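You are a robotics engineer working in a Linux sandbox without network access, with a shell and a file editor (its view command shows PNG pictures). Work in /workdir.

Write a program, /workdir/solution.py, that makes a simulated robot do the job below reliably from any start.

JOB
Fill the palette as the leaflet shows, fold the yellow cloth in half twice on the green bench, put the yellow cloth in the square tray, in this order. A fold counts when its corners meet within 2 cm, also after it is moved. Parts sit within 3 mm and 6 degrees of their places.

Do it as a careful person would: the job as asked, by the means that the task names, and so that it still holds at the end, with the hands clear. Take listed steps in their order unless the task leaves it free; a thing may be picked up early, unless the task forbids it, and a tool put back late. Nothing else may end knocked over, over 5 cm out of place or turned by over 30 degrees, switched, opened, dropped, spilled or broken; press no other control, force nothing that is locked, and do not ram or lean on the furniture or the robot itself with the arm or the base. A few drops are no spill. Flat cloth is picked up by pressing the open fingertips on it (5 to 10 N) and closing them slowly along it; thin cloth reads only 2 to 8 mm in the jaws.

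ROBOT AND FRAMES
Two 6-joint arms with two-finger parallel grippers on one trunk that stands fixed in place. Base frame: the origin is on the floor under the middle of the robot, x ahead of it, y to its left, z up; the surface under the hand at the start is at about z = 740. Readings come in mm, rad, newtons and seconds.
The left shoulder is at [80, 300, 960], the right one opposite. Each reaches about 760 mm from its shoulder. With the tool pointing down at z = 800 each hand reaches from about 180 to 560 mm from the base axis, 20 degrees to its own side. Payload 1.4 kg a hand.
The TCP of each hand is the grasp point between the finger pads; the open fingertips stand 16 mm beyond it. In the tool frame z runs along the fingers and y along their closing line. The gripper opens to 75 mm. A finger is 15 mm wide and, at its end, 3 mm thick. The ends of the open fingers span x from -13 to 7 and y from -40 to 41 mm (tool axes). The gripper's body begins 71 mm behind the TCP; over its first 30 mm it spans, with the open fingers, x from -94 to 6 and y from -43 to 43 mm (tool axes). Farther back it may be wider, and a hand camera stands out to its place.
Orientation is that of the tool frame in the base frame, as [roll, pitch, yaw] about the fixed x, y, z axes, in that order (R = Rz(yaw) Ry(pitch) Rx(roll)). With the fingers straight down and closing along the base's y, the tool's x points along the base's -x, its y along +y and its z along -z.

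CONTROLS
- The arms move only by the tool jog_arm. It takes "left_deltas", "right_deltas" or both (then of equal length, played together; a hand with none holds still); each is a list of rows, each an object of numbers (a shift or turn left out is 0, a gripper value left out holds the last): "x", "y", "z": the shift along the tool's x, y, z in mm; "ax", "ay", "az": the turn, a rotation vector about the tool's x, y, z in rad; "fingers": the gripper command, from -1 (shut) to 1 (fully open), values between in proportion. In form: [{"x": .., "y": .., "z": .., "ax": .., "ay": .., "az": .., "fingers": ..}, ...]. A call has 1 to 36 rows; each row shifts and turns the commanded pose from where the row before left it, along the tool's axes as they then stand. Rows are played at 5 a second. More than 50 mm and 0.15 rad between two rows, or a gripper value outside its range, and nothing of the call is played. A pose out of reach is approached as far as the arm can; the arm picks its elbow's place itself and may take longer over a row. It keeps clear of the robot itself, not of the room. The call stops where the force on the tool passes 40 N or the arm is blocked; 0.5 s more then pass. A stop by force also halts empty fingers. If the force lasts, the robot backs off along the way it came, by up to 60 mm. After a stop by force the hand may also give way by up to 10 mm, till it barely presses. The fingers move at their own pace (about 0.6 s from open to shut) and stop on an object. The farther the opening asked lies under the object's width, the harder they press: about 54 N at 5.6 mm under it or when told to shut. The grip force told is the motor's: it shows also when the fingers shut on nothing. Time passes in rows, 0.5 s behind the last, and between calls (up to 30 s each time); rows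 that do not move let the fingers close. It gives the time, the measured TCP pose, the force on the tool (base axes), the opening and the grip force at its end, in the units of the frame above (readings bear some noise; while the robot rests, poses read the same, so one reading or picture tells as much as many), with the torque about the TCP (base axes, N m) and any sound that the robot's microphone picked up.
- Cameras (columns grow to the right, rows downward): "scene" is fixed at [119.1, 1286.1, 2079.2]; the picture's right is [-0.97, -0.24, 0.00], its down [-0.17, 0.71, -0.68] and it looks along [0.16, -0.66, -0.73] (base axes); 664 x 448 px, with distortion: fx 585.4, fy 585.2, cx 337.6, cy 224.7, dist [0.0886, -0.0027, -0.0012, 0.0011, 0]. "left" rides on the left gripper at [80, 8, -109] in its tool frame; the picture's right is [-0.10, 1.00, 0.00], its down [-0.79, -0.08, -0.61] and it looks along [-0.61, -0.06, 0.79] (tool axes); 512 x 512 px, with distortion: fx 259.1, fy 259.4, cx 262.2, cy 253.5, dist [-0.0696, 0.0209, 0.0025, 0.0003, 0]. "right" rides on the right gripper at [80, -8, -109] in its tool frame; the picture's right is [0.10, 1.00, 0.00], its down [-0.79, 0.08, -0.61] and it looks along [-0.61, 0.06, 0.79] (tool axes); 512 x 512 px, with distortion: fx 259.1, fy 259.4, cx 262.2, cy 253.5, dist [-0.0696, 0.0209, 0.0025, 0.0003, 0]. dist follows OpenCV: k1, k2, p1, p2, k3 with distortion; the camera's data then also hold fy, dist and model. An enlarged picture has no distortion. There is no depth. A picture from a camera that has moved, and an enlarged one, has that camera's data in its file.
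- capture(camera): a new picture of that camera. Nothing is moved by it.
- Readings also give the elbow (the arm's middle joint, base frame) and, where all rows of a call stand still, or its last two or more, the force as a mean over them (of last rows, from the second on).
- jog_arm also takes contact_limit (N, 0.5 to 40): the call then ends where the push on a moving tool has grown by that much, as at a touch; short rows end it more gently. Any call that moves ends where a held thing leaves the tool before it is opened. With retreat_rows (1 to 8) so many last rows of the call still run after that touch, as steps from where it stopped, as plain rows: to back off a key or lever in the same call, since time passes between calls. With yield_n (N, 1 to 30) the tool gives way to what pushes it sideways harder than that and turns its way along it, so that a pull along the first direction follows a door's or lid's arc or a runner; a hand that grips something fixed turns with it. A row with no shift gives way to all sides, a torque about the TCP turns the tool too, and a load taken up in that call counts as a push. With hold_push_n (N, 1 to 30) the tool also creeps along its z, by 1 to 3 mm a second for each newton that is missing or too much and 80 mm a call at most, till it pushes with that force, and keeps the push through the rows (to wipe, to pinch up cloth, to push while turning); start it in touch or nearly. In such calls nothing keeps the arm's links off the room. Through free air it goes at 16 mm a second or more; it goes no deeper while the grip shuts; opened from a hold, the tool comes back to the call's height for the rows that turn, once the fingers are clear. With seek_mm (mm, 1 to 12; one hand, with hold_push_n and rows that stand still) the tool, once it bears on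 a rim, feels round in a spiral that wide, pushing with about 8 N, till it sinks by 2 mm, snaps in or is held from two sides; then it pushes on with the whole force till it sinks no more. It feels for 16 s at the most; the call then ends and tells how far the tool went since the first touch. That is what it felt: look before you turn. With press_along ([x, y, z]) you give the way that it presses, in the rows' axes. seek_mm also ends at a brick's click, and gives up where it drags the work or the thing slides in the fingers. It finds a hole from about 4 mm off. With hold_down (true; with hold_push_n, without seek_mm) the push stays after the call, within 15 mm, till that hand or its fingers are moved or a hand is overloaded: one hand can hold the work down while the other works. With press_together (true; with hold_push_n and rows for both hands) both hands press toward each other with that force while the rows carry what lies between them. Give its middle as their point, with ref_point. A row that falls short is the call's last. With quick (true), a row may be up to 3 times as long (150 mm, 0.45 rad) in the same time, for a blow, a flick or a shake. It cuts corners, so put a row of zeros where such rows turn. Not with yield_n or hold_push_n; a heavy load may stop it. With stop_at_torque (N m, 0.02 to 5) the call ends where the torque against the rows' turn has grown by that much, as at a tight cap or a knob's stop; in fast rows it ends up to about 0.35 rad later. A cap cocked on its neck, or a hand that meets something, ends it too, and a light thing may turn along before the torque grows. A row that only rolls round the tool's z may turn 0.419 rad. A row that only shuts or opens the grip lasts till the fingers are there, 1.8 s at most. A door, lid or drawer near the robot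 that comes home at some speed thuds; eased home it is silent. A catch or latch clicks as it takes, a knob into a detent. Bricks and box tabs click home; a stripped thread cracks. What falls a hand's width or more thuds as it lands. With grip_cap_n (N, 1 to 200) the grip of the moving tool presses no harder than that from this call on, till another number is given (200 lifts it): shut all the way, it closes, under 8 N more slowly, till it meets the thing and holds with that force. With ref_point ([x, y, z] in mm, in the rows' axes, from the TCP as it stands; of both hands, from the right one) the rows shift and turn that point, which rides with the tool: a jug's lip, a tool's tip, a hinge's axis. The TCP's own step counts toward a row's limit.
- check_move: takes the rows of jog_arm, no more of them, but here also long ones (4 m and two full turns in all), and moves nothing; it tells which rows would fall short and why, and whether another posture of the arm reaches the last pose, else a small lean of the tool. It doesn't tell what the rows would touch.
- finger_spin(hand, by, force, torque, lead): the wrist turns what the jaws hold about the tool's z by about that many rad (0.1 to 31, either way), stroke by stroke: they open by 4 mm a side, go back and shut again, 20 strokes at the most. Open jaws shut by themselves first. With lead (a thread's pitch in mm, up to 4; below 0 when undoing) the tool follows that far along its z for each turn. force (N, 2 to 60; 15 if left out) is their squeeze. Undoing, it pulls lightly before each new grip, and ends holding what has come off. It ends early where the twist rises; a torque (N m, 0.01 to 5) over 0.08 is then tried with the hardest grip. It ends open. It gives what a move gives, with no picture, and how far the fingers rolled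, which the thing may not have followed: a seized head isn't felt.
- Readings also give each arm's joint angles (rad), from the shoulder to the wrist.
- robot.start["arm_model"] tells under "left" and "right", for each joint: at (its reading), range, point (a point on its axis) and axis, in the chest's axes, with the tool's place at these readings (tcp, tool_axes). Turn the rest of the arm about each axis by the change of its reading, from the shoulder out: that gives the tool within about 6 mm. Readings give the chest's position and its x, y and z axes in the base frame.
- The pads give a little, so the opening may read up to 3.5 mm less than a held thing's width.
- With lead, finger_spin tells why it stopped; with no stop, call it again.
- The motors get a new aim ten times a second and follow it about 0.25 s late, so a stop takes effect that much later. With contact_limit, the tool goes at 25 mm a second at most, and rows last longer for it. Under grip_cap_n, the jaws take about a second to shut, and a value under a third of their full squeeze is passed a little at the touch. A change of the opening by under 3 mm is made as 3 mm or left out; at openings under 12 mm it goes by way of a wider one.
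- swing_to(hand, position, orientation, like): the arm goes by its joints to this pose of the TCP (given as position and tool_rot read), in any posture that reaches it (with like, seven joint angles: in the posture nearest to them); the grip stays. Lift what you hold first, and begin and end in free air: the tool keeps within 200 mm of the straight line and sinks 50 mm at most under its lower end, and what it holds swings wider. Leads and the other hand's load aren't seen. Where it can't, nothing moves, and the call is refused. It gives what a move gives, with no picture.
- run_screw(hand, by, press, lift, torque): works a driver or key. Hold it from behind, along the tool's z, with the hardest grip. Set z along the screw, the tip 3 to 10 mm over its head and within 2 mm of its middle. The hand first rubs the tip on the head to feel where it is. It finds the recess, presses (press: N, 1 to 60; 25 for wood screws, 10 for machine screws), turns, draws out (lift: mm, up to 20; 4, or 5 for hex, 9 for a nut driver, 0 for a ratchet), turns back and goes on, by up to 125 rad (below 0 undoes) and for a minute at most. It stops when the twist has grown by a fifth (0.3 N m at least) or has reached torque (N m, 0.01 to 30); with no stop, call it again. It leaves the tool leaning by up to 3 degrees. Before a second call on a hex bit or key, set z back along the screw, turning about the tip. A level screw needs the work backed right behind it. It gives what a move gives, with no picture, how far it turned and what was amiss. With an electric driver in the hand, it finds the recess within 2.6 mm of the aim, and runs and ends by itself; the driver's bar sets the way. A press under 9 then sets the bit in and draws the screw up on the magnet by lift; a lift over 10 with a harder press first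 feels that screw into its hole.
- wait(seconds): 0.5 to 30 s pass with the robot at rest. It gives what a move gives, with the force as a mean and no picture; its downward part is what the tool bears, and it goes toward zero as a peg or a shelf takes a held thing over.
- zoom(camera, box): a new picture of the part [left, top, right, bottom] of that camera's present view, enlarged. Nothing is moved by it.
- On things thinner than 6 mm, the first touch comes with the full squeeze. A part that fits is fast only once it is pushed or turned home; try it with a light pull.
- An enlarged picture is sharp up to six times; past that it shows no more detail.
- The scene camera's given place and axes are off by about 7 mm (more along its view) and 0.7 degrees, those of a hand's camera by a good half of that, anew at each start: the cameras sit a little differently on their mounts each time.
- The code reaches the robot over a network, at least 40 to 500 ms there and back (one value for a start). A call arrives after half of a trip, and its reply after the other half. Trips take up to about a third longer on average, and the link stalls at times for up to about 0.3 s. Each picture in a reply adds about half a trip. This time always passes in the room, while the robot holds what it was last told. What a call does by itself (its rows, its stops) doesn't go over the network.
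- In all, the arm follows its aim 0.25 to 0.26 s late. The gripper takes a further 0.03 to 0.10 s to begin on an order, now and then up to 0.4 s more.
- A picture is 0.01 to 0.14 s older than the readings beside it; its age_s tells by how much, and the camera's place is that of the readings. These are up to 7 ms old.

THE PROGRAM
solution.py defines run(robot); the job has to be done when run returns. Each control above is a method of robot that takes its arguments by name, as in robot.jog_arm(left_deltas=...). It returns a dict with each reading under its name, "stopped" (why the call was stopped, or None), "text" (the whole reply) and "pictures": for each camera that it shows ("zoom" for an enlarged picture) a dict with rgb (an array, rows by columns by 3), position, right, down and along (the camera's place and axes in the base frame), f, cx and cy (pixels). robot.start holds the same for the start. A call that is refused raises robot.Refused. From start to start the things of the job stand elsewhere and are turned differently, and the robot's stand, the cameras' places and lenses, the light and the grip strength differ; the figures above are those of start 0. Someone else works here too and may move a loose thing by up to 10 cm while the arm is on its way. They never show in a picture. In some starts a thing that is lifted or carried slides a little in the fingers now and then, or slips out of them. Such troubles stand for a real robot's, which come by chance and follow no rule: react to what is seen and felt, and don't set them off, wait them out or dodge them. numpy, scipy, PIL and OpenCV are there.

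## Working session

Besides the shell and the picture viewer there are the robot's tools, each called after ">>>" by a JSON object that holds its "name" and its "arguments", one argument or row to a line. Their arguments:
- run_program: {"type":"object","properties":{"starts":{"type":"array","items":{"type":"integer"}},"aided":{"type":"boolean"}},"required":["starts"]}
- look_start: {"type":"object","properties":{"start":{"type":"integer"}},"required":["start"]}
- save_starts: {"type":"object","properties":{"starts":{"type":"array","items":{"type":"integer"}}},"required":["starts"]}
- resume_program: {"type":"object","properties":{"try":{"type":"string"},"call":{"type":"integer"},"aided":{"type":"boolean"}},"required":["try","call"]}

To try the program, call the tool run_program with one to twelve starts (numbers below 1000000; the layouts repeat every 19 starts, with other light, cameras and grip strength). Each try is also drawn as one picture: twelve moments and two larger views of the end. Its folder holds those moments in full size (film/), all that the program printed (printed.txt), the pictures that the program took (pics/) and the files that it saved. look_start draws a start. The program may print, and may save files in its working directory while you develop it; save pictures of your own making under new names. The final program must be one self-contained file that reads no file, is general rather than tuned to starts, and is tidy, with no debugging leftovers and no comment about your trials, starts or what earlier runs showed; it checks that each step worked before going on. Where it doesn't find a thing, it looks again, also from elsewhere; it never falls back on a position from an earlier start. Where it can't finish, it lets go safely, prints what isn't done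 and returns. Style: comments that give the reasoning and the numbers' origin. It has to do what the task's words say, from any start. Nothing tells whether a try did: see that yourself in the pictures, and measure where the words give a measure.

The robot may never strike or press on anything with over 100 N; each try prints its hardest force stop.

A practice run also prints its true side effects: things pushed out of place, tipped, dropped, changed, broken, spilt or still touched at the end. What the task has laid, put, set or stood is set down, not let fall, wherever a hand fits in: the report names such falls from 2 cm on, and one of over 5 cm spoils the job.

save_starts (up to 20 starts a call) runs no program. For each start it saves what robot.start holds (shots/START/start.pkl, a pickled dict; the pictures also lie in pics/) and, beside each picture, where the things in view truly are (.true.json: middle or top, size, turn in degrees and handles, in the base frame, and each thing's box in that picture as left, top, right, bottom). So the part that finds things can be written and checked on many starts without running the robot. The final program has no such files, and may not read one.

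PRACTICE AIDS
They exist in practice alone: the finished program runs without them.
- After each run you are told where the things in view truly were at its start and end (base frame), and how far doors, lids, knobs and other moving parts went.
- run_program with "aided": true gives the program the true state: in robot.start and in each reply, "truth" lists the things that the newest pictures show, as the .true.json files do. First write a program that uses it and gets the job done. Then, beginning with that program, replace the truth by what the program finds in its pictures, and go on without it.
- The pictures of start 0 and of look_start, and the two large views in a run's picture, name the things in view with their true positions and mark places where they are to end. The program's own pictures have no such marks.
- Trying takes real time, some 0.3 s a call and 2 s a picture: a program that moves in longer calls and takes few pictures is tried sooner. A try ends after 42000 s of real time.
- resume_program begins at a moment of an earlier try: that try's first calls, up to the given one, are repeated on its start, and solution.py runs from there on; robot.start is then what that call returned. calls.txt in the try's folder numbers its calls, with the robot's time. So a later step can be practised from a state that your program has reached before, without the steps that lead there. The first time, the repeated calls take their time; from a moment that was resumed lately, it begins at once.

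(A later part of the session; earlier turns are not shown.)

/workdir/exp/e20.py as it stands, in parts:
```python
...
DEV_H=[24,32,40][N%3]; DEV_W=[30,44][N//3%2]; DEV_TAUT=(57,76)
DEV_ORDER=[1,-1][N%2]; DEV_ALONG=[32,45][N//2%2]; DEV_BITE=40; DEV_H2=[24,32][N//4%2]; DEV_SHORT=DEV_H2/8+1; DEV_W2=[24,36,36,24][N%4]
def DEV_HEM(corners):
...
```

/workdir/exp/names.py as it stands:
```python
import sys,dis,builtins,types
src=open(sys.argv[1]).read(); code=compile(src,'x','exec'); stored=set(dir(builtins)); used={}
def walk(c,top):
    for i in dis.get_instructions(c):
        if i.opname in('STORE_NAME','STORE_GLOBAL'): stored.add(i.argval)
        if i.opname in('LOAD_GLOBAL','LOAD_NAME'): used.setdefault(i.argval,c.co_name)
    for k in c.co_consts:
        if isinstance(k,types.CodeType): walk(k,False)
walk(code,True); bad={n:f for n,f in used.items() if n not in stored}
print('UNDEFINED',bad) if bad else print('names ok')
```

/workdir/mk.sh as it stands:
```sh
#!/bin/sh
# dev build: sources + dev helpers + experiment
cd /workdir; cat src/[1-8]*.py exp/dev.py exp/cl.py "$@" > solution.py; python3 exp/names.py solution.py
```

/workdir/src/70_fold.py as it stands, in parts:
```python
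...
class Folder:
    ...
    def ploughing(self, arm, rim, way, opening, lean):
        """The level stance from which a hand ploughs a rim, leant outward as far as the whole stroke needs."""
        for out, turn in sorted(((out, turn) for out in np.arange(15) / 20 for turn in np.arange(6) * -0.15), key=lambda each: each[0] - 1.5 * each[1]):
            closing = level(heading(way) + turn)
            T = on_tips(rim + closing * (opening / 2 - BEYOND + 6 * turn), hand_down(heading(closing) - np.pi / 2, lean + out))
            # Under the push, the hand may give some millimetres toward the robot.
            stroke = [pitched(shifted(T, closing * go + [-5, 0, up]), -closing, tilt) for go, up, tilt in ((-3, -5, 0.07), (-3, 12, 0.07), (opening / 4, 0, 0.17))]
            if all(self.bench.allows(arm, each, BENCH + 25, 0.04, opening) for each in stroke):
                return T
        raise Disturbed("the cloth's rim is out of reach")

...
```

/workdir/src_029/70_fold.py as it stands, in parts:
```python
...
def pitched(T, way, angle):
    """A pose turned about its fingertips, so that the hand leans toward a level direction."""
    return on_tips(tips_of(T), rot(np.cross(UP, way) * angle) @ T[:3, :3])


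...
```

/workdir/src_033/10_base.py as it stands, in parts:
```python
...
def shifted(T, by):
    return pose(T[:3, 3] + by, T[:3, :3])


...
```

```bash
cd /workdir && sed -i 's/DEV_ORDER=\[1,-1\]\[N%2\]; DEV_ALONG=\[32,45\]\[N\/\/2%2\]/DEV_ORDER=1; DEV_ALONG=[32,45][N%2]/; s/DEV_W2=\[24,36,36,24\]\[N%4\]/DEV_W2=[24,36][N\/\/2%2]/' exp/e20.py && head -3 exp/e20.py && ./mk.sh exp/e20.py && python3 exp/t5.py 029:9 029:21 029:21:-29 029:9:30:0.12 029:9:30:-0.12 2>&1 | tail -60
```

```text
ORDER=[0,2,6,9,10,13,14,19,21,28,4,7]; N=ORDER.index(START) if START in ORDER else int(os.environ.get('N',0))
DEV_H=[24,32,40][N%3]; DEV_W=[30,44][N//3%2]; DEV_TAUT=(57,76)
DEV_ORDER=1; DEV_ALONG=[32,45][N%2]; DEV_BITE=40; DEV_H2=[24,32][N//4%2]; DEV_SHORT=DEV_H2/8+1; DEV_W2=[24,36][N//2%2]
names ok
  PLOUGH 40 slid [ 0.2 21.5 -0.9] w 4 lean 0.15 0.0 [[0, 0, 0], [0, 0,
  PLOUGH 38 slid [ 0.3 20.9 -0.9] w 4 lean 0.3 0.0 [[0, 0, 0], [0, 0, 
  PLOUGH 40 slid [-0.2 21.7 -1.2] w 4 lean 0.1 0.0 [[0, 0, 0], [0, 0, 
  PLOUGH 38 slid [-0.1 20.6 -0.9] w 4 lean 0.3 0.0 [[0, 0, 0], [0, 0, 
  PLOUGH 40 slid [ 3.3 21.2 -1.2] w 4 lean 0.45 -0.15 [[0, 0, 0], [0, 
  PLOUGH 38 slid [-0.  20.6 -1. ] w 4 lean 0.3 0.0 [[0, 0, 0], [0, 0, 
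  PLOUGH 40 slid [-2.4 21.4 -0.9] w 4 lean 0.25 0.12 [[0, 0, 0], [0, 0
  PLOUGH 40 slid [ 2.8 21.4 -0.9] w 4 lean 0.05 -0.12 [[0, 0, 0], [0, 
  PLOUGH 38 slid [ 2.8 20.8 -0.9] w 4 lean 0.3 -0.12 [[0, 0, 0], [0, 0
   room ok 11 {'wrist': (353, 1), 'x': (357, 1), 'gap': (99, 1)}
9 [439.  30. 740.] [ 394. -240.  745.] [ 371. -309.  745.] 241 -405 [451. 862. 862. 862. 862. 862.]
   clear ok 12 {'gap': (99, 7), 'wrist': (605, 7), 'x': (374, 10)}
   take ok 29 {'gap': (40, 25), 'wrist': (245, 29), 'x': (319, 27)}
   lay ok 18 {'gap': (40, 30), 'wrist': (245, 30), 'x': (352, 30)}
   lay- ok 9 {'gap': (99, 44), 'wrist': (380, 47), 'x': (238, 49)}
True
   fold1 ok 57 {'gap': (74, 72), 'wrist': (195, 77), 'x': (220, 67)}
   patr ok 7 {'gap': (23, 95), 'wrist': (191, 95), 'x': (271, 95)}
   fold2 ok 55 {'gap': (10, 125), 'wrist': (200, 98), 'x': (211, 115)}
   pat ok 29 {'wrist': (364, 139), 'x': (203, 151), 'gap': (99, 139)}
   tray ok 35 {'gap': (99, 153), 'wrist': (322, 159), 'x': (263, 170)}
   home ok 10 {'gap': (99, 177), 'wrist': (926, 182), 'x': (340, 180)}
   room ok 13 {'wrist': (371, 1), 'x': (318, 1), 'gap': (99, 1)}
21 [439.  30. 740.] [ 328. -216.  745.] [ 371. -309.  745.] 190 -399 [451. 817. 862. 862. 835. 709.]
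   clear ok 22 {'gap': (99, 7), 'wrist': (588, 15), 'x': (264, 13)}
   take ok 28 {'gap': (57, 34), 'wrist': (198, 30), 'x': (300, 25)}
   lay ok 18 {'gap': (56, 36), 'wrist': (197, 36), 'x': (358, 35)}
   lay- ok 9 {'wrist': (251, 53), 'x': (238, 52)}
True
   fold1 ok 56 {'wrist': (186, 80), 'x': (219, 68), 'gap': (74, 76)}
   patr ok 7 {'gap': (23, 99), 'wrist': (185, 99), 'x': (277, 99)}
   fold2 ok 55 {'gap': (21, 129), 'wrist': (193, 102), 'x': (205, 119)}
   pat ok 30 {'wrist': (354, 143), 'x': (203, 155), 'gap': (99, 143)}
   tray ok 35 {'gap': (99, 157), 'wrist': (312, 163), 'x': (263, 174)}
   home ok 11 {'gap': (99, 181), 'wrist': (874, 186), 'x': (326, 186)}
   room ok 13 {'wrist': (371, 1), 'x': (318, 1), 'gap': (99, 1)}
21 [439.  30. 740.] [ 328. -216.  745.] [ 371. -309.  745.] 190 -399 [451. 817. 862. 862. 835. 709.]
   fold2 ok 56 {'gap': (15, 34), 'wrist': (209, 33), 'x': (159, 22)}
   tray ok 34 {'wrist': (313, 54), 'x': (263, 65), 'gap': (99, 49)}
   home ok 11 {'gap': (99, 72), 'wrist': (874, 77), 'x': (326, 77)}
   room ok 11 {'wrist': (353, 1), 'x': (357, 1), 'gap': (99, 1)}
9 [439.  30. 740.] [ 394. -240.  745.] [ 371. -309.  745.] 241 -405 [451. 862. 862. 862. 862. 862.]
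   fold2 Disturbed('a pose is out of reach') [('fold_again', 2131), ('plough', 2107), ('pinch', 940), ('move', 311), ('move_both', 306), ('play', 275)]
   tray ok 35 {'gap': (25, 29), 'wrist': (223, 29), 'x': (268, 46)}
   home ok 10 {'gap': (99, 53), 'wrist': (926, 58), 'x': (340, 56)}
   room ok 11 {'wrist': (353, 1), 'x': (357, 1), 'gap': (99, 1)}
9 [439.  30. 740.] [ 394. -240.  745.] [ 371. -309.  745.] 241 -405 [451. 862. 862. 862. 862. 862.]
   fold2 ok 55 {'gap': (10, 34), 'wrist': (226, 34), 'x': (203, 24)}
   tray ok 35 {'wrist': (322, 54), 'x': (251, 63), 'gap': (99, 49)}
   home ok 10 {'gap': (99, 72), 'wrist': (926, 77), 'x': (340, 75)}
```

```bash
cd /workdir && python3 - <<'E'
p='src/70_fold.py'; s=open(p).read()
s=s.replace("""            stroke = [pitched(shifted(T, closing * go + [-5, 0, up]), -closing, tilt) for go, up, tilt in ((-3, -5, 0.07), (-3, 12, 0.07), (opening / 4, 0, 0.17))]""",
"""            stroke = [pitched(shifted(T, closing * go + [give, 0, up]), -closing, tilt)
                      for give in (-5, 1) for go, up, tilt in ((-3, -5, 0.05), (-3, 12, 0.05), (opening / 4, 0, 0.17))]""")
open(p,'w').write(s)
E
./mk.sh exp/e20.py && python3 exp/t5.py 029:9:30:0.12 029:21:-29:0.1 029:21:-29:-0.1 2>&1 | tail -30
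```

```text
names ok
  PLOUGH 40 slid [-2.4 21.3 -0.9] w 4 lean 0.3 0.12 [[0, 0, 0], [0, 0,
  PLOUGH 38 slid [-2.3 20.8 -0.9] w 4 lean 0.25 0.12 [[0, 0, 0], [0, 0
  PLOUGH 40 slid [ 1.  21.2 -1.2] w 4 lean 0.6 -0.05 [[0, 0, 0], [0, 0
  PLOUGH 38 slid [-2.1 20.6 -0.9] w 4 lean 0.3 0.1 [[0, 0, 0], [0, 0, 
  PLOUGH 40 slid [ 8.4 19.9 -1.1] w 4 lean 0.35 -0.4 [[0, 0, 0], [0, 0
  PLOUGH 38 slid [ 2.  20.5 -0.9] w 4 lean 0.3 -0.1 [[0, 0, 0], [0, 0,
   room ok 11 {'wrist': (353, 1), 'x': (357, 1), 'gap': (99, 1)}
9 [439.  30. 740.] [ 394. -240.  745.] [ 371. -309.  745.] 241 -405 [451. 862. 862. 862. 862. 862.]
   fold2 ok 54 {'gap': (10, 34), 'wrist': (225, 34), 'x': (195, 47)}
   tray ok 36 {'wrist': (322, 54), 'x': (268, 65), 'gap': (99, 49)}
   home ok 10 {'gap': (99, 72), 'wrist': (926, 77), 'x': (340, 75)}
   room ok 13 {'wrist': (371, 1), 'x': (318, 1), 'gap': (99, 1)}
21 [439.  30. 740.] [ 328. -216.  745.] [ 371. -309.  745.] 190 -399 [451. 817. 862. 862. 835. 709.]
   fold2 ok 56 {'gap': (17, 34), 'wrist': (208, 33), 'x': (162, 21)}
   tray ok 34 {'wrist': (313, 54), 'x': (267, 65), 'gap': (99, 49)}
   home ok 11 {'gap': (99, 72), 'wrist': (874, 77), 'x': (326, 77)}
   room ok 13 {'wrist': (371, 1), 'x': (318, 1), 'gap': (99, 1)}
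21 [439.  30. 740.] [ 328. -216.  745.] [ 371. -309.  745.] 190 -399 [451. 817. 862. 862. 835. 709.]
   fold2 ok 55 {'gap': (12, 34), 'wrist': (208, 33), 'x': (156, 24)}
   tray ok 34 {'wrist': (313, 54), 'x': (253, 63), 'gap': (99, 49)}
   home ok 11 {'gap': (99, 72), 'wrist': (874, 77), 'x': (326, 77)}
```

>>> {"name": "run_program", "arguments": {
  "starts": [0,2,6,9,10,13,14,19,21,28,4,7],
  "aided": true
}}

```text
start 0: the program ran to its end; ended at 295 s after 227 calls; force stops 0; side effects: quay tray was pushed out of place; picture: runs/034_start0/film.png
truly, at the start (base frame, mm): china palette middle [254.0, 324.0, 748.0], turned -87.0 degrees; yellow paint pan middle [501.0, 333.0, 749.0], turned 176.0 degrees; orange paint pan middle [309.0, 170.0, 749.0], turned 100.0 degrees; red paint pan middle [450.0, 298.0, 758.0], turned 0.0 degrees; purple paint pan middle [443.0, 368.0, 758.0], turned 105.0 degrees; blue paint pan middle [463.0, 200.0, 755.0], turned -171.0 degrees; green paint pan middle [395.0, 299.0, 758.0], turned 86.0 degrees; brown paint pan middle [467.0, 443.0, 758.0], turned 19.0 degrees; black paint pan middle [366.0, 158.0, 749.0], turned -22.0 degrees; yellow cloth middle [393.0, 13.0, 759.0], its own corners [[321.0, 6.0, 741.0], [405.0, -57.0, 741.0], [456.0, -59.0, 741.0], [457.0, 156.0, 741.0]], 27% lying open; green bench top [550.0, 250.0, 740.0], turned -90.0 degrees; square tray top [305.0, -291.0, 745.0], turned -82.0 degrees; pan board middle [415.0, 330.0, 744.0], turned -90.0 degrees; square tray middle [305.0, -291.0, 755.0], turned -82.0 degrees
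truly, at the end (base frame, mm): china palette middle [254.0, 324.0, 748.0], turned -87.0 degrees; yellow paint pan middle [501.0, 333.0, 749.0], turned 176.0 degrees; orange paint pan middle [273.0, 383.0, 765.0], turned 90.0 degrees; red paint pan middle [450.0, 298.0, 758.0], turned 0.0 degrees; purple paint pan middle [443.0, 368.0, 758.0], turned 105.0 degrees; blue paint pan middle [277.0, 344.0, 765.0], turned -91.0 degrees; green paint pan middle [395.0, 299.0, 758.0], turned 86.0 degrees; brown paint pan middle [467.0, 443.0, 758.0], turned 19.0 degrees; black paint pan middle [284.0, 301.0, 765.0], turned 94.0 degrees; yellow cloth middle [342.0, 83.0, 748.0], its own corners [[255.0, 155.0, 744.0], [251.0, 141.0, 751.0], [293.0, 41.0, 775.0], [287.0, 174.0, 749.0]], 29% lying open; green bench top [550.0, 250.0, 740.0], turned -90.0 degrees; square tray top [368.0, -311.0, 745.0], turned -90.0 degrees; pan board middle [415.0, 330.0, 744.0], turned -90.0 degrees; square tray middle [368.0, -311.0, 755.0], turned -90.0 degrees; palette leaflet middle [728.0, 270.0, 873.0], turned -108.0 degrees
rounds 1 H 24 30 fold1 [ 3. 15.] [ 3. 30.] call 173 1540
fold2 1 32 24 24 [ 16.  38.  49. 111. 124. 136.] call 217 2056
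real 2077 294.8

start 2: the program ran to its end; ended at 356 s after 244 calls; force stops 0; side effects: quay tray was pushed out of place; picture: runs/034_start2/film.png
truly, at the start (base frame, mm): china palette middle [308.0, 375.0, 748.0], turned -95.0 degrees; yellow paint pan middle [577.0, 383.0, 749.0], turned 132.0 degrees; orange paint pan middle [397.0, 215.0, 749.0], turned -163.0 degrees; red paint pan middle [500.0, 348.0, 758.0], turned 0.0 degrees; purple paint pan middle [479.0, 419.0, 758.0], turned -91.0 degrees; blue paint pan middle [472.0, 226.0, 749.0], turned -121.0 degrees; green paint pan middle [441.0, 356.0, 758.0], turned 65.0 degrees; brown paint pan middle [548.0, 498.0, 754.0], turned 169.0 degrees; black paint pan middle [314.0, 205.0, 749.0], turned 27.0 degrees; yellow cloth middle [431.0, 45.0, 760.0], its own corners [[369.0, 46.0, 741.0], [443.0, -25.0, 741.0], [477.0, -25.0, 741.0], [461.0, 190.0, 741.0]], 28% lying open; green bench top [600.0, 300.0, 740.0], turned -90.0 degrees; square tray top [325.0, -214.0, 745.0], turned -85.0 degrees; square tray middle [325.0, -214.0, 755.0], turned -85.0 degrees; pan board middle [465.0, 380.0, 744.0], turned -90.0 degrees
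truly, at the end (base frame, mm): china palette middle [308.0, 375.0, 748.0], turned -95.0 degrees; yellow paint pan middle [577.0, 383.0, 749.0], turned 132.0 degrees; orange paint pan middle [338.0, 433.0, 765.0], turned -90.0 degrees; red paint pan middle [500.0, 348.0, 758.0], turned 0.0 degrees; purple paint pan middle [479.0, 419.0, 758.0], turned -91.0 degrees; blue paint pan middle [472.0, 226.0, 749.0], turned -121.0 degrees; green paint pan middle [441.0, 356.0, 758.0], turned 65.0 degrees; brown paint pan middle [548.0, 498.0, 754.0], turned 169.0 degrees; yellow cloth middle [361.0, -326.0, 753.0], its own corners [[318.0, -241.0, 751.0], [329.0, -242.0, 777.0], [302.0, -310.0, 763.0], [314.0, -229.0, 751.0]], 24% lying open; green bench top [600.0, 300.0, 740.0], turned -90.0 degrees; square tray top [363.0, -311.0, 745.0], turned -90.0 degrees; square tray middle [363.0, -311.0, 755.0], turned -90.0 degrees; pan board middle [465.0, 380.0, 744.0], turned -90.0 degrees; painted wood block middle [470.0, -300.0, 563.0], turned -90.0 degrees
rounds 1 H 32 30 fold1 [ 2. 22.] [ 2. 22.] call 171 1746
fold2 1 45 24 24 [22. 31. 40. 72. 79. 79.] call 214 2206
tray [13. 28. 33. 72. 74. 83.] call 244
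real 2448 355.9

start 6: the program ran to its end; ended at 299 s after 211 calls; force stops 0; side effects: quay tray was pushed out of place; picture: runs/034_start6/film.png
truly, at the start (base frame, mm): china palette middle [308.0, 319.0, 748.0], turned -83.0 degrees; yellow paint pan middle [583.0, 380.0, 749.0], turned 164.0 degrees; orange paint pan middle [419.0, 216.0, 749.0], turned -5.0 degrees; red paint pan middle [509.0, 373.0, 758.0], turned 118.0 degrees; purple paint pan middle [517.0, 426.0, 758.0], turned -71.0 degrees; blue paint pan middle [560.0, 216.0, 749.0], turned -49.0 degrees; green paint pan middle [430.0, 411.0, 758.0], turned 0.0 degrees; brown paint pan middle [503.0, 499.0, 758.0], turned 125.0 degrees; black paint pan middle [433.0, 314.0, 758.0], turned 170.0 degrees; yellow cloth middle [404.0, 81.0, 760.0], its own corners [[336.0, 107.0, 741.0], [390.0, 15.0, 741.0], [444.0, -7.0, 741.0], [530.0, 174.0, 741.0]], 25% lying open; green bench top [600.0, 300.0, 740.0], turned -90.0 degrees; square tray top [339.0, -134.0, 745.0], turned -94.0 degrees; square tray middle [339.0, -134.0, 755.0], turned -94.0 degrees; pan board middle [465.0, 380.0, 744.0], turned -90.0 degrees
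truly, at the end (base frame, mm): china palette middle [308.0, 319.0, 748.0], turned -83.0 degrees; yellow paint pan middle [583.0, 380.0, 749.0], turned 164.0 degrees; orange paint pan middle [419.0, 216.0, 749.0], turned -5.0 degrees; red paint pan middle [509.0, 373.0, 758.0], turned 118.0 degrees; purple paint pan middle [517.0, 426.0, 758.0], turned -71.0 degrees; blue paint pan middle [560.0, 216.0, 749.0], turned -49.0 degrees; green paint pan middle [430.0, 411.0, 758.0], turned 0.0 degrees; brown paint pan middle [503.0, 499.0, 758.0], turned 125.0 degrees; black paint pan middle [433.0, 314.0, 758.0], turned 170.0 degrees; yellow cloth middle [341.0, 88.0, 746.0], its own corners [[248.0, 155.0, 741.0], [249.0, 163.0, 751.0], [318.0, 33.0, 758.0], [283.0, 169.0, 741.0]], 29% lying open; green bench top [600.0, 300.0, 740.0], turned -90.0 degrees; square tray top [361.0, -308.0, 745.0], turned -90.0 degrees; pan board middle [465.0, 380.0, 744.0], turned -90.0 degrees; square tray middle [361.0, -308.0, 755.0], turned -90.0 degrees
rounds 1 H 40 30 fold1 [10. 29.] [10. 30.] call 153 1419
fold2 1 32 24 36 [ 13.  36.  38. 141. 142. 147.] call 199 2011
real 2047 298.0

start 9: the program ran to its end; ended at 292 s after 218 calls; force stops 0; side effects: quay tray was pushed out of place; picture: runs/034_start9/film.png
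truly, at the start (base frame, mm): china palette middle [354.0, 339.0, 748.0], turned -90.0 degrees; yellow paint pan middle [645.0, 393.0, 749.0], turned -19.0 degrees; orange paint pan middle [433.0, 200.0, 749.0], turned -57.0 degrees; red paint pan middle [541.0, 381.0, 758.0], turned -19.0 degrees; purple paint pan middle [480.0, 474.0, 758.0], turned -90.0 degrees; blue paint pan middle [550.0, 285.0, 758.0], turned -90.0 degrees; green paint pan middle [502.0, 204.0, 749.0], turned -137.0 degrees; brown paint pan middle [569.0, 480.0, 758.0], turned -53.0 degrees; black paint pan middle [480.0, 348.0, 758.0], turned -90.0 degrees; yellow cloth middle [432.0, 95.0, 759.0], its own corners [[364.0, 108.0, 741.0], [425.0, 18.0, 741.0], [474.0, 13.0, 741.0], [548.0, 186.0, 743.0]], 24% lying open; green bench top [650.0, 300.0, 740.0], turned -90.0 degrees; square tray top [395.0, -236.0, 745.0], turned -99.0 degrees; pan board middle [515.0, 380.0, 744.0], turned -90.0 degrees; square tray middle [395.0, -236.0, 755.0], turned -99.0 degrees
truly, at the end (base frame, mm): china palette middle [354.0, 339.0, 748.0], turned -90.0 degrees; yellow paint pan middle [645.0, 393.0, 749.0], turned -19.0 degrees; orange paint pan middle [382.0, 397.0, 765.0], turned -90.0 degrees; red paint pan middle [541.0, 381.0, 758.0], turned -19.0 degrees; purple paint pan middle [480.0, 474.0, 758.0], turned -90.0 degrees; blue paint pan middle [550.0, 285.0, 758.0], turned -90.0 degrees; green paint pan middle [379.0, 353.0, 765.0], turned -90.0 degrees; brown paint pan middle [569.0, 480.0, 758.0], turned -53.0 degrees; black paint pan middle [480.0, 348.0, 758.0], turned -90.0 degrees; yellow cloth middle [355.0, 79.0, 748.0], its own corners [[256.0, 144.0, 748.0], [253.0, 134.0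, 751.0], [321.0, -12.0, 768.0], [290.0, 168.0, 754.0]], 30% lying open; green bench top [650.0, 300.0, 740.0], turned -90.0 degrees; square tray top [381.0, -304.0, 745.0], turned -90.0 degrees; square tray middle [381.0, -304.0, 755.0], turned -90.0 degrees; pan board middle [515.0, 380.0, 744.0], turned -90.0 degrees
rounds 1 H 24 44 fold1 [ 8. 17.] [ 4. 22.] call 162 1432
fold2 1 45 24 36 [ 11.  42.  50. 162. 170. 183.] call 207 1946
real 1970 291.4

start 10: the program ran to its end; ended at 443 s after 308 calls; force stops 0; side effects: none; picture: runs/034_start10/film.png
truly, at the start (base frame, mm): china palette middle [360.0, 318.0, 748.0], turned -90.0 degrees; yellow paint pan middle [613.0, 333.0, 753.0], turned -176.0 degrees; orange paint pan middle [447.0, 168.0, 749.0], turned -30.0 degrees; red paint pan middle [640.0, 296.0, 749.0], turned 178.0 degrees; purple paint pan middle [573.0, 380.0, 758.0], turned 86.0 degrees; blue paint pan middle [591.0, 165.0, 749.0], turned -60.0 degrees; green paint pan middle [516.0, 146.0, 749.0], turned 19.0 degrees; brown paint pan middle [479.0, 460.0, 755.0], turned 32.0 degrees; black paint pan middle [474.0, 332.0, 758.0], turned -102.0 degrees; yellow cloth middle [508.0, -8.0, 766.0], its own corners [[425.0, -3.0, 741.0], [488.0, -82.0, 741.0], [539.0, -84.0, 741.0], [587.0, 113.0, 741.0]], 24% lying open; green bench top [650.0, 250.0, 740.0], turned -90.0 degrees; square tray top [422.0, -273.0, 745.0], turned -86.0 degrees; square tray middle [422.0, -273.0, 755.0], turned -86.0 degrees
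truly, at the end (base frame, mm): china palette middle [360.0, 318.0, 748.0], turned -90.0 degrees; yellow paint pan middle [613.0, 333.0, 753.0], turned -176.0 degrees; orange paint pan middle [385.0, 375.0, 765.0], turned -91.0 degrees; red paint pan middle [640.0, 296.0, 749.0], turned 178.0 degrees; purple paint pan middle [573.0, 380.0, 758.0], turned 86.0 degrees; blue paint pan middle [391.0, 334.0, 765.0], turned -93.0 degrees; green paint pan middle [390.0, 292.0, 765.0], turned 94.0 degrees; brown paint pan middle [479.0, 460.0, 755.0], turned 32.0 degrees; black paint pan middle [474.0, 332.0, 758.0], turned -102.0 degrees; yellow cloth middle [400.0, 22.0, 747.0], its own corners [[245.0, 162.0, 741.0], [304.0, -105.0, 756.0], [499.0, -135.0, 741.0], [554.0, 157.0, 741.0]], 79% lying open; green bench top [650.0, 250.0, 740.0], turned -90.0 degrees; square tray top [383.0, -305.0, 745.0], turned -91.0 degrees; square tray middle [383.0, -305.0, 755.0], turned -91.0 degrees; pan board middle [515.0, 330.0, 744.0], turned -90.0 degrees
not flat
real 3020 442.9

start 13: the program ran to its end; ended at 452 s after 330 calls; force stops 0; side effects: quay tray was pushed out of place; picture: runs/034_start13/film.png
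truly, at the start (base frame, mm): china palette middle [255.0, 420.0, 748.0], turned -90.0 degrees; yellow paint pan middle [546.0, 397.0, 749.0], turned -39.0 degrees; orange paint pan middle [370.0, 258.0, 749.0], turned -64.0 degrees; red paint pan middle [481.0, 353.0, 758.0], turned 84.0 degrees; purple paint pan middle [380.0, 524.0, 758.0], turned -90.0 degrees; blue paint pan middle [437.0, 274.0, 749.0], turned 174.0 degrees; green paint pan middle [389.0, 447.0, 758.0], turned 32.0 degrees; brown paint pan middle [450.0, 524.0, 758.0], turned -90.0 degrees; black paint pan middle [306.0, 261.0, 749.0], turned 117.0 degrees; yellow cloth middle [414.0, 134.0, 762.0], its own corners [[350.0, 165.0, 741.0], [386.0, 59.0, 741.0], [440.0, 40.0, 741.0], [502.0, 245.0, 741.0]], 27% lying open; green bench top [550.0, 350.0, 740.0], turned -90.0 degrees; square tray top [283.0, -150.0, 745.0], turned -87.0 degrees; square tray middle [283.0, -150.0, 755.0], turned -87.0 degrees; pan board middle [415.0, 430.0, 744.0], turned -90.0 degrees
truly, at the end (base frame, mm): china palette middle [255.0, 420.0, 748.0], turned -90.0 degrees; yellow paint pan middle [546.0, 397.0, 749.0], turned -39.0 degrees; orange paint pan middle [370.0, 258.0, 749.0], turned -64.0 degrees; red paint pan middle [481.0, 353.0, 758.0], turned 84.0 degrees; purple paint pan middle [380.0, 524.0, 758.0], turned -90.0 degrees; blue paint pan middle [437.0, 274.0, 749.0], turned 174.0 degrees; green paint pan middle [389.0, 447.0, 758.0], turned 32.0 degrees; brown paint pan middle [450.0, 524.0, 758.0], turned -90.0 degrees; black paint pan middle [306.0, 261.0, 749.0], turned 117.0 degrees; yellow cloth middle [362.0, -294.0, 749.0], its own corners [[277.0, -222.0, 748.0], [270.0, -219.0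, 752.0], [275.0, -253.0, 751.0], [305.0, -222.0, 746.0]], 29% lying open; green bench top [550.0, 350.0, 740.0], turned -90.0 degrees; square tray top [363.0, -285.0, 745.0], turned -90.0 degrees; square tray middle [363.0, -285.0, 755.0], turned -90.0 degrees; pan board middle [415.0, 430.0, 744.0], turned -90.0 degrees
rounds 3 H 40 44 fold1 [18. 29.] [18. 28.] call 240 2182
fold2 1 45 32 24 [14. 14. 18. 26. 27. 38.] call 283 2802
gather [ 9. 18. 19. 24. 25. 39.]
tray [ 9. 28. 31. 34. 36. 43.] call 330
real 3183 452.2

start 14: the program ran to its end; ended at 421 s after 273 calls; force stops 0; side effects: quay tray was pushed out of place; picture: runs/034_start14/film.png
truly, at the start (base frame, mm): china palette middle [305.0, 358.0, 748.0], turned -90.0 degrees; yellow paint pan middle [477.0, 335.0, 758.0], turned -20.0 degrees; orange paint pan middle [409.0, 321.0, 758.0], turned -132.0 degrees; red paint pan middle [595.0, 449.0, 749.0], turned -150.0 degrees; purple paint pan middle [403.0, 521.0, 758.0], turned -8.0 degrees; blue paint pan middle [503.0, 401.0, 758.0], turned 39.0 degrees; green paint pan middle [436.0, 452.0, 758.0], turned -143.0 degrees; brown paint pan middle [500.0, 524.0, 758.0], turned -90.0 degrees; black paint pan middle [434.0, 251.0, 749.0], turned -42.0 degrees; yellow cloth middle [472.0, 133.0, 760.0], its own corners [[409.0, 143.0, 741.0], [489.0, 73.0, 741.0], [540.0, 74.0, 741.0], [497.0, 280.0, 742.0]], 28% lying open; green bench top [600.0, 350.0, 740.0], turned -90.0 degrees; square tray top [352.0, -205.0, 745.0], turned -82.0 degrees; pan board middle [465.0, 430.0, 744.0], turned -90.0 degrees; square tray middle [352.0, -205.0, 755.0], turned -82.0 degrees
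truly, at the end (base frame, mm): china palette middle [305.0, 358.0, 748.0], turned -90.0 degrees; yellow paint pan middle [477.0, 335.0, 758.0], turned -20.0 degrees; orange paint pan middle [409.0, 321.0, 758.0], turned -132.0 degrees; red paint pan middle [595.0, 449.0, 749.0], turned -150.0 degrees; purple paint pan middle [403.0, 521.0, 758.0], turned -8.0 degrees; blue paint pan middle [503.0, 401.0, 758.0], turned 39.0 degrees; green paint pan middle [436.0, 452.0, 758.0], turned -143.0 degrees; brown paint pan middle [500.0, 524.0, 758.0], turned -90.0 degrees; black paint pan middle [434.0, 251.0, 749.0], turned -42.0 degrees; yellow cloth middle [464.0, 33.0, 743.0], its own corners [[303.0, 181.0, 749.0], [345.0, -109.0, 741.0], [573.0, -114.0, 741.0], [605.0, 192.0, 741.0]], 89% lying open; green bench top [600.0, 350.0, 740.0], turned -90.0 degrees; square tray top [368.0, -284.0, 745.0], turned -90.0 degrees; pan board middle [465.0, 430.0, 744.0], turned -90.0 degrees; square tray middle [368.0, -284.0, 755.0], turned -90.0 degrees; palette leaflet middle [797.0, 403.0, 873.0], turned -75.0 degrees
not flat
real 3030 420.7

start 19: the program ran to its end; ended at 383 s after 226 calls; force stops 1, the hardest at 40 N; side effects: quay tray was pushed out of place; picture: runs/034_start19/film.png
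truly, at the start (base frame, mm): china palette middle [254.0, 324.0, 748.0], turned -87.0 degrees; yellow paint pan middle [501.0, 333.0, 749.0], turned 176.0 degrees; orange paint pan middle [309.0, 170.0, 749.0], turned 100.0 degrees; red paint pan middle [450.0, 298.0, 758.0], turned 0.0 degrees; purple paint pan middle [443.0, 368.0, 758.0], turned 105.0 degrees; blue paint pan middle [463.0, 200.0, 755.0], turned -171.0 degrees; green paint pan middle [395.0, 299.0, 758.0], turned 86.0 degrees; brown paint pan middle [467.0, 443.0, 758.0], turned 19.0 degrees; black paint pan middle [366.0, 158.0, 749.0], turned -22.0 degrees; yellow cloth middle [393.0, 13.0, 759.0], its own corners [[321.0, 6.0, 741.0], [405.0, -57.0, 741.0], [456.0, -59.0, 741.0], [457.0, 156.0, 741.0]], 27% lying open; green bench top [550.0, 250.0, 740.0], turned -90.0 degrees; square tray top [305.0, -291.0, 745.0], turned -82.0 degrees; pan board middle [415.0, 330.0, 744.0], turned -90.0 degrees; square tray middle [305.0, -291.0, 755.0], turned -82.0 degrees
truly, at the end (base frame, mm): china palette middle [254.0, 324.0, 748.0], turned -87.0 degrees; yellow paint pan middle [501.0, 333.0, 749.0], turned 176.0 degrees; orange paint pan middle [276.0, 384.0, 765.0], turned 90.0 degrees; red paint pan middle [450.0, 298.0, 758.0], turned 0.0 degrees; purple paint pan middle [443.0, 368.0, 758.0], turned 105.0 degrees; blue paint pan middle [275.0, 342.0, 765.0], turned -90.0 degrees; green paint pan middle [395.0, 299.0, 758.0], turned 86.0 degrees; brown paint pan middle [467.0, 443.0, 758.0], turned 19.0 degrees; black paint pan middle [281.0, 295.0, 765.0], turned 90.0 degrees; yellow cloth middle [344.0, 80.0, 746.0], its own corners [[248.0, 147.0, 741.0], [259.0, 155.0, 757.0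], [346.0, 22.0, 753.0], [279.0, 158.0, 746.0]], 28% lying open; green bench top [550.0, 250.0, 740.0], turned -90.0 degrees; square tray top [362.0, -312.0, 745.0], turned -90.0 degrees; pan board middle [415.0, 330.0, 744.0], turned -90.0 degrees; square tray middle [362.0, -312.0, 755.0], turned -90.0 degrees; palette leaflet middle [728.0, 270.0, 873.0], turned -108.0 degrees
rounds 1 H 32 30 fold1 [ 5. 32.] [11. 31.] call 168 1673
fold2 1 45 32 36 [ 21.  23.  33. 152. 159. 159.] call 216 2151
real 2183 382.0

start 21: the program ran to its end; ended at 391 s after 277 calls; force stops 0; side effects: quay tray was pushed out of place; picture: runs/034_start21/film.png
truly, at the start (base frame, mm): china palette middle [308.0, 375.0, 748.0], turned -95.0 degrees; yellow paint pan middle [577.0, 383.0, 749.0], turned 132.0 degrees; orange paint pan middle [397.0, 215.0, 749.0], turned -163.0 degrees; red paint pan middle [500.0, 348.0, 758.0], turned 0.0 degrees; purple paint pan middle [479.0, 419.0, 758.0], turned -91.0 degrees; blue paint pan middle [472.0, 226.0, 749.0], turned -121.0 degrees; green paint pan middle [441.0, 356.0, 758.0], turned 65.0 degrees; brown paint pan middle [548.0, 498.0, 754.0], turned 169.0 degrees; black paint pan middle [314.0, 205.0, 749.0], turned 27.0 degrees; yellow cloth middle [431.0, 45.0, 760.0], its own corners [[369.0, 46.0, 741.0], [443.0, -25.0, 741.0], [477.0, -25.0, 741.0], [461.0, 190.0, 741.0]], 28% lying open; green bench top [600.0, 300.0, 740.0], turned -90.0 degrees; square tray top [325.0, -214.0, 745.0], turned -85.0 degrees; pan board middle [465.0, 380.0, 744.0], turned -90.0 degrees; square tray middle [325.0, -214.0, 755.0], turned -85.0 degrees
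truly, at the end (base frame, mm): china palette middle [308.0, 375.0, 748.0], turned -95.0 degrees; yellow paint pan middle [577.0, 383.0, 749.0], turned 132.0 degrees; orange paint pan middle [339.0, 435.0, 765.0], turned -90.0 degrees; red paint pan middle [500.0, 348.0, 758.0], turned 0.0 degrees; purple paint pan middle [479.0, 419.0, 758.0], turned -91.0 degrees; blue paint pan middle [472.0, 226.0, 749.0], turned -121.0 degrees; green paint pan middle [441.0, 356.0, 758.0], turned 65.0 degrees; brown paint pan middle [548.0, 498.0, 754.0], turned 169.0 degrees; black paint pan middle [332.0, 388.0, 765.0], turned 89.0 degrees; yellow cloth middle [343.0, 97.0, 747.0], its own corners [[261.0, 163.0, 741.0], [261.0, 169.0, 749.0], [286.0, 68.0, 746.0], [280.0, 176.0, 742.0]], 25% lying open; green bench top [600.0, 300.0, 740.0], turned -90.0 degrees; square tray top [367.0, -312.0, 745.0], turned -90.0 degrees; pan board middle [465.0, 380.0, 744.0], turned -90.0 degrees; square tray middle [367.0, -312.0, 755.0], turned -90.0 degrees
rounds 2 H 40 30 fold1 [11. 25.] [11. 22.] call 220 2062
fold2 1 32 24 24 [ 10.  21.  23.  98. 104. 108.] call 266 2512
real 2549 390.4

start 28: the program ran to its end; ended at 366 s after 236 calls; force stops 0; side effects: quay tray was pushed out of place; picture: runs/034_start28/film.png
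truly, at the start (base frame, mm): china palette middle [354.0, 339.0, 748.0], turned -90.0 degrees; yellow paint pan middle [645.0, 393.0, 749.0], turned -19.0 degrees; orange paint pan middle [433.0, 200.0, 749.0], turned -57.0 degrees; red paint pan middle [541.0, 381.0, 758.0], turned -19.0 degrees; purple paint pan middle [480.0, 474.0, 758.0], turned -90.0 degrees; blue paint pan middle [550.0, 285.0, 758.0], turned -90.0 degrees; green paint pan middle [502.0, 204.0, 749.0], turned -137.0 degrees; brown paint pan middle [569.0, 480.0, 758.0], turned -53.0 degrees; black paint pan middle [480.0, 348.0, 758.0], turned -90.0 degrees; yellow cloth middle [432.0, 95.0, 759.0], its own corners [[364.0, 108.0, 741.0], [425.0, 18.0, 741.0], [474.0, 13.0, 741.0], [548.0, 186.0, 743.0]], 24% lying open; green bench top [650.0, 300.0, 740.0], turned -90.0 degrees; square tray top [395.0, -236.0, 745.0], turned -99.0 degrees; pan board middle [515.0, 380.0, 744.0], turned -90.0 degrees; square tray middle [395.0, -236.0, 755.0], turned -99.0 degrees
truly, at the end (base frame, mm): china palette middle [354.0, 339.0, 748.0], turned -90.0 degrees; yellow paint pan middle [645.0, 393.0, 749.0], turned -19.0 degrees; orange paint pan middle [385.0, 398.0, 765.0], turned -90.0 degrees; red paint pan middle [541.0, 381.0, 758.0], turned -19.0 degrees; purple paint pan middle [480.0, 474.0, 758.0], turned -90.0 degrees; blue paint pan middle [550.0, 285.0, 758.0], turned -90.0 degrees; green paint pan middle [379.0, 353.0, 765.0], turned -90.0 degrees; brown paint pan middle [569.0, 480.0, 758.0], turned -53.0 degrees; black paint pan middle [480.0, 348.0, 758.0], turned -90.0 degrees; yellow cloth middle [383.0, -299.0, 750.0], its own corners [[310.0, -205.0, 748.0], [310.0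, -224.0, 754.0], [297.0, -262.0, 758.0], [349.0, -199.0, 757.0]], 30% lying open; green bench top [650.0, 300.0, 740.0], turned -90.0 degrees; square tray top [380.0, -304.0, 745.0], turned -91.0 degrees; square tray middle [380.0, -304.0, 755.0], turned -91.0 degrees; pan board middle [515.0, 380.0, 744.0], turned -90.0 degrees
rounds 1 H 24 44 fold1 [ 7. 16.] [ 5. 18.] call 164 1562
fold2 1 45 24 24 [14. 30. 37. 37. 40. 61.] call 204 2100
tray [20. 40. 40. 46. 59. 82.] call 236
real 2344 365.1

start 4: the program ran to its end; ended at 490 s after 320 calls; force stops 0; side effects: quay tray was pushed out of place; picture: runs/034_start4/film.png
truly, at the start (base frame, mm): china palette middle [256.0, 243.0, 748.0], turned -97.0 degrees; yellow paint pan middle [438.0, 207.0, 758.0], turned -149.0 degrees; orange paint pan middle [380.0, 185.0, 758.0], turned -90.0 degrees; red paint pan middle [449.0, 107.0, 749.0], turned -100.0 degrees; purple paint pan middle [349.0, 408.0, 756.0], turned 135.0 degrees; blue paint pan middle [530.0, 308.0, 749.0], turned -5.0 degrees; green paint pan middle [380.0, 311.0, 758.0], turned 0.0 degrees; brown paint pan middle [406.0, 375.0, 758.0], turned 38.0 degrees; black paint pan middle [384.0, 113.0, 749.0], turned -75.0 degrees; yellow cloth middle [333.0, -68.0, 763.0], its own corners [[260.0, -47.0, 741.0], [304.0, -156.0, 741.0], [362.0, -157.0, 741.0], [400.0, 37.0, 742.0]], 24% lying open; green bench top [550.0, 200.0, 740.0], turned -90.0 degrees; square tray top [307.0, -304.0, 745.0], turned -88.0 degrees; pan board middle [415.0, 280.0, 744.0], turned -90.0 degrees; square tray middle [307.0, -304.0, 755.0], turned -88.0 degrees
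truly, at the end (base frame, mm): china palette middle [256.0, 243.0, 748.0], turned -97.0 degrees; yellow paint pan middle [438.0, 207.0, 758.0], turned -149.0 degrees; orange paint pan middle [380.0, 185.0, 758.0], turned -90.0 degrees; red paint pan middle [293.0, 301.0, 765.0], turned -90.0 degrees; purple paint pan middle [349.0, 408.0, 756.0], turned 135.0 degrees; blue paint pan middle [530.0, 308.0, 749.0], turned -5.0 degrees; green paint pan middle [380.0, 311.0, 758.0], turned 0.0 degrees; black paint pan middle [282.0, 257.0, 765.0], turned -90.0 degrees; yellow cloth middle [339.0, 53.0, 747.0], its own corners [[248.0, 108.0, 752.0], [246.0, 110.0, 755.0], [264.0, 102.0, 752.0], [266.0, 114.0, 743.0]], 26% lying open; green bench top [550.0, 200.0, 740.0], turned -90.0 degrees; square tray top [364.0, -368.0, 745.0], turned -91.0 degrees; pan board middle [415.0, 280.0, 744.0], turned -90.0 degrees; square tray middle [364.0, -368.0, 755.0], turned -91.0 degrees
rounds 3 H 32 44 fold1 [18. 26.] [18. 28.] call 224 2127
fold2 1 32 24 36 [ 4. 13. 21. 21. 23. 25.] call 269 2640
gather [ 6. 12. 14. 16. 21. 22.]
EXC Disturbed("the cloth isn't where it was") [('main', 2374), ('put_in_tray', 2184), ('plough', 2103)]
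real 3146 489.7

start 7: the program ran to its end; ended at 416 s after 244 calls; force stops 0; side effects: quay tray was pushed out of place; picture: runs/034_start7/film.png
truly, at the start (base frame, mm): china palette middle [255.0, 320.0, 748.0], turned -90.0 degrees; yellow paint pan middle [425.0, 325.0, 758.0], turned -51.0 degrees; orange paint pan middle [317.0, 171.0, 749.0], turned -30.0 degrees; red paint pan middle [441.0, 168.0, 749.0], turned -30.0 degrees; purple paint pan middle [347.0, 429.0, 758.0], turned 177.0 degrees; blue paint pan middle [531.0, 336.0, 749.0], turned 86.0 degrees; green paint pan middle [367.0, 355.0, 758.0], turned 16.0 degrees; brown paint pan middle [484.0, 436.0, 758.0], turned -150.0 degrees; black paint pan middle [384.0, 149.0, 749.0], turned -83.0 degrees; yellow cloth middle [395.0, 17.0, 760.0], its own corners [[338.0, 48.0, 741.0], [375.0, -58.0, 741.0], [427.0, -63.0, 742.0], [515.0, 122.0, 741.0]], 28% lying open; green bench top [550.0, 250.0, 740.0], turned -90.0 degrees; square tray top [301.0, -227.0, 745.0], turned -81.0 degrees; square tray middle [301.0, -227.0, 755.0], turned -81.0 degrees; pan board middle [413.0, 334.0, 744.0], turned -91.0 degrees
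truly, at the end (base frame, mm): china palette middle [255.0, 320.0, 748.0], turned -90.0 degrees; yellow paint pan middle [425.0, 325.0, 758.0], turned -51.0 degrees; orange paint pan middle [279.0, 379.0, 765.0], turned -91.0 degrees; red paint pan middle [280.0, 331.0, 765.0], turned -90.0 degrees; purple paint pan middle [347.0, 429.0, 758.0], turned 177.0 degrees; blue paint pan middle [531.0, 336.0, 749.0], turned 86.0 degrees; green paint pan middle [367.0, 355.0, 758.0], turned 16.0 degrees; brown paint pan middle [484.0, 436.0, 758.0], turned -150.0 degrees; black paint pan middle [281.0, 291.0, 765.0], turned -91.0 degrees; yellow cloth middle [356.0, -319.0, 754.0], its own corners [[319.0, -240.0, 749.0], [294.0, -235.0, 773.0], [307.0, -304.0, 760.0], [299.0, -248.0, 763.0]], 24% lying open; green bench top [550.0, 250.0, 740.0], turned -90.0 degrees; square tray top [363.0, -309.0, 745.0], turned -90.0 degrees; square tray middle [363.0, -309.0, 755.0], turned -90.0 degrees; pan board middle [413.0, 334.0, 744.0], turned -91.0 degrees
rounds 1 H 40 44 fold1 [12. 27.] [23. 26.] call 169 1676
fold2 1 45 24 36 [18. 27. 33. 48. 54. 65.] call 214 2169
tray [17. 26. 35. 57. 66. 71.] call 244
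real 2466 414.9
```

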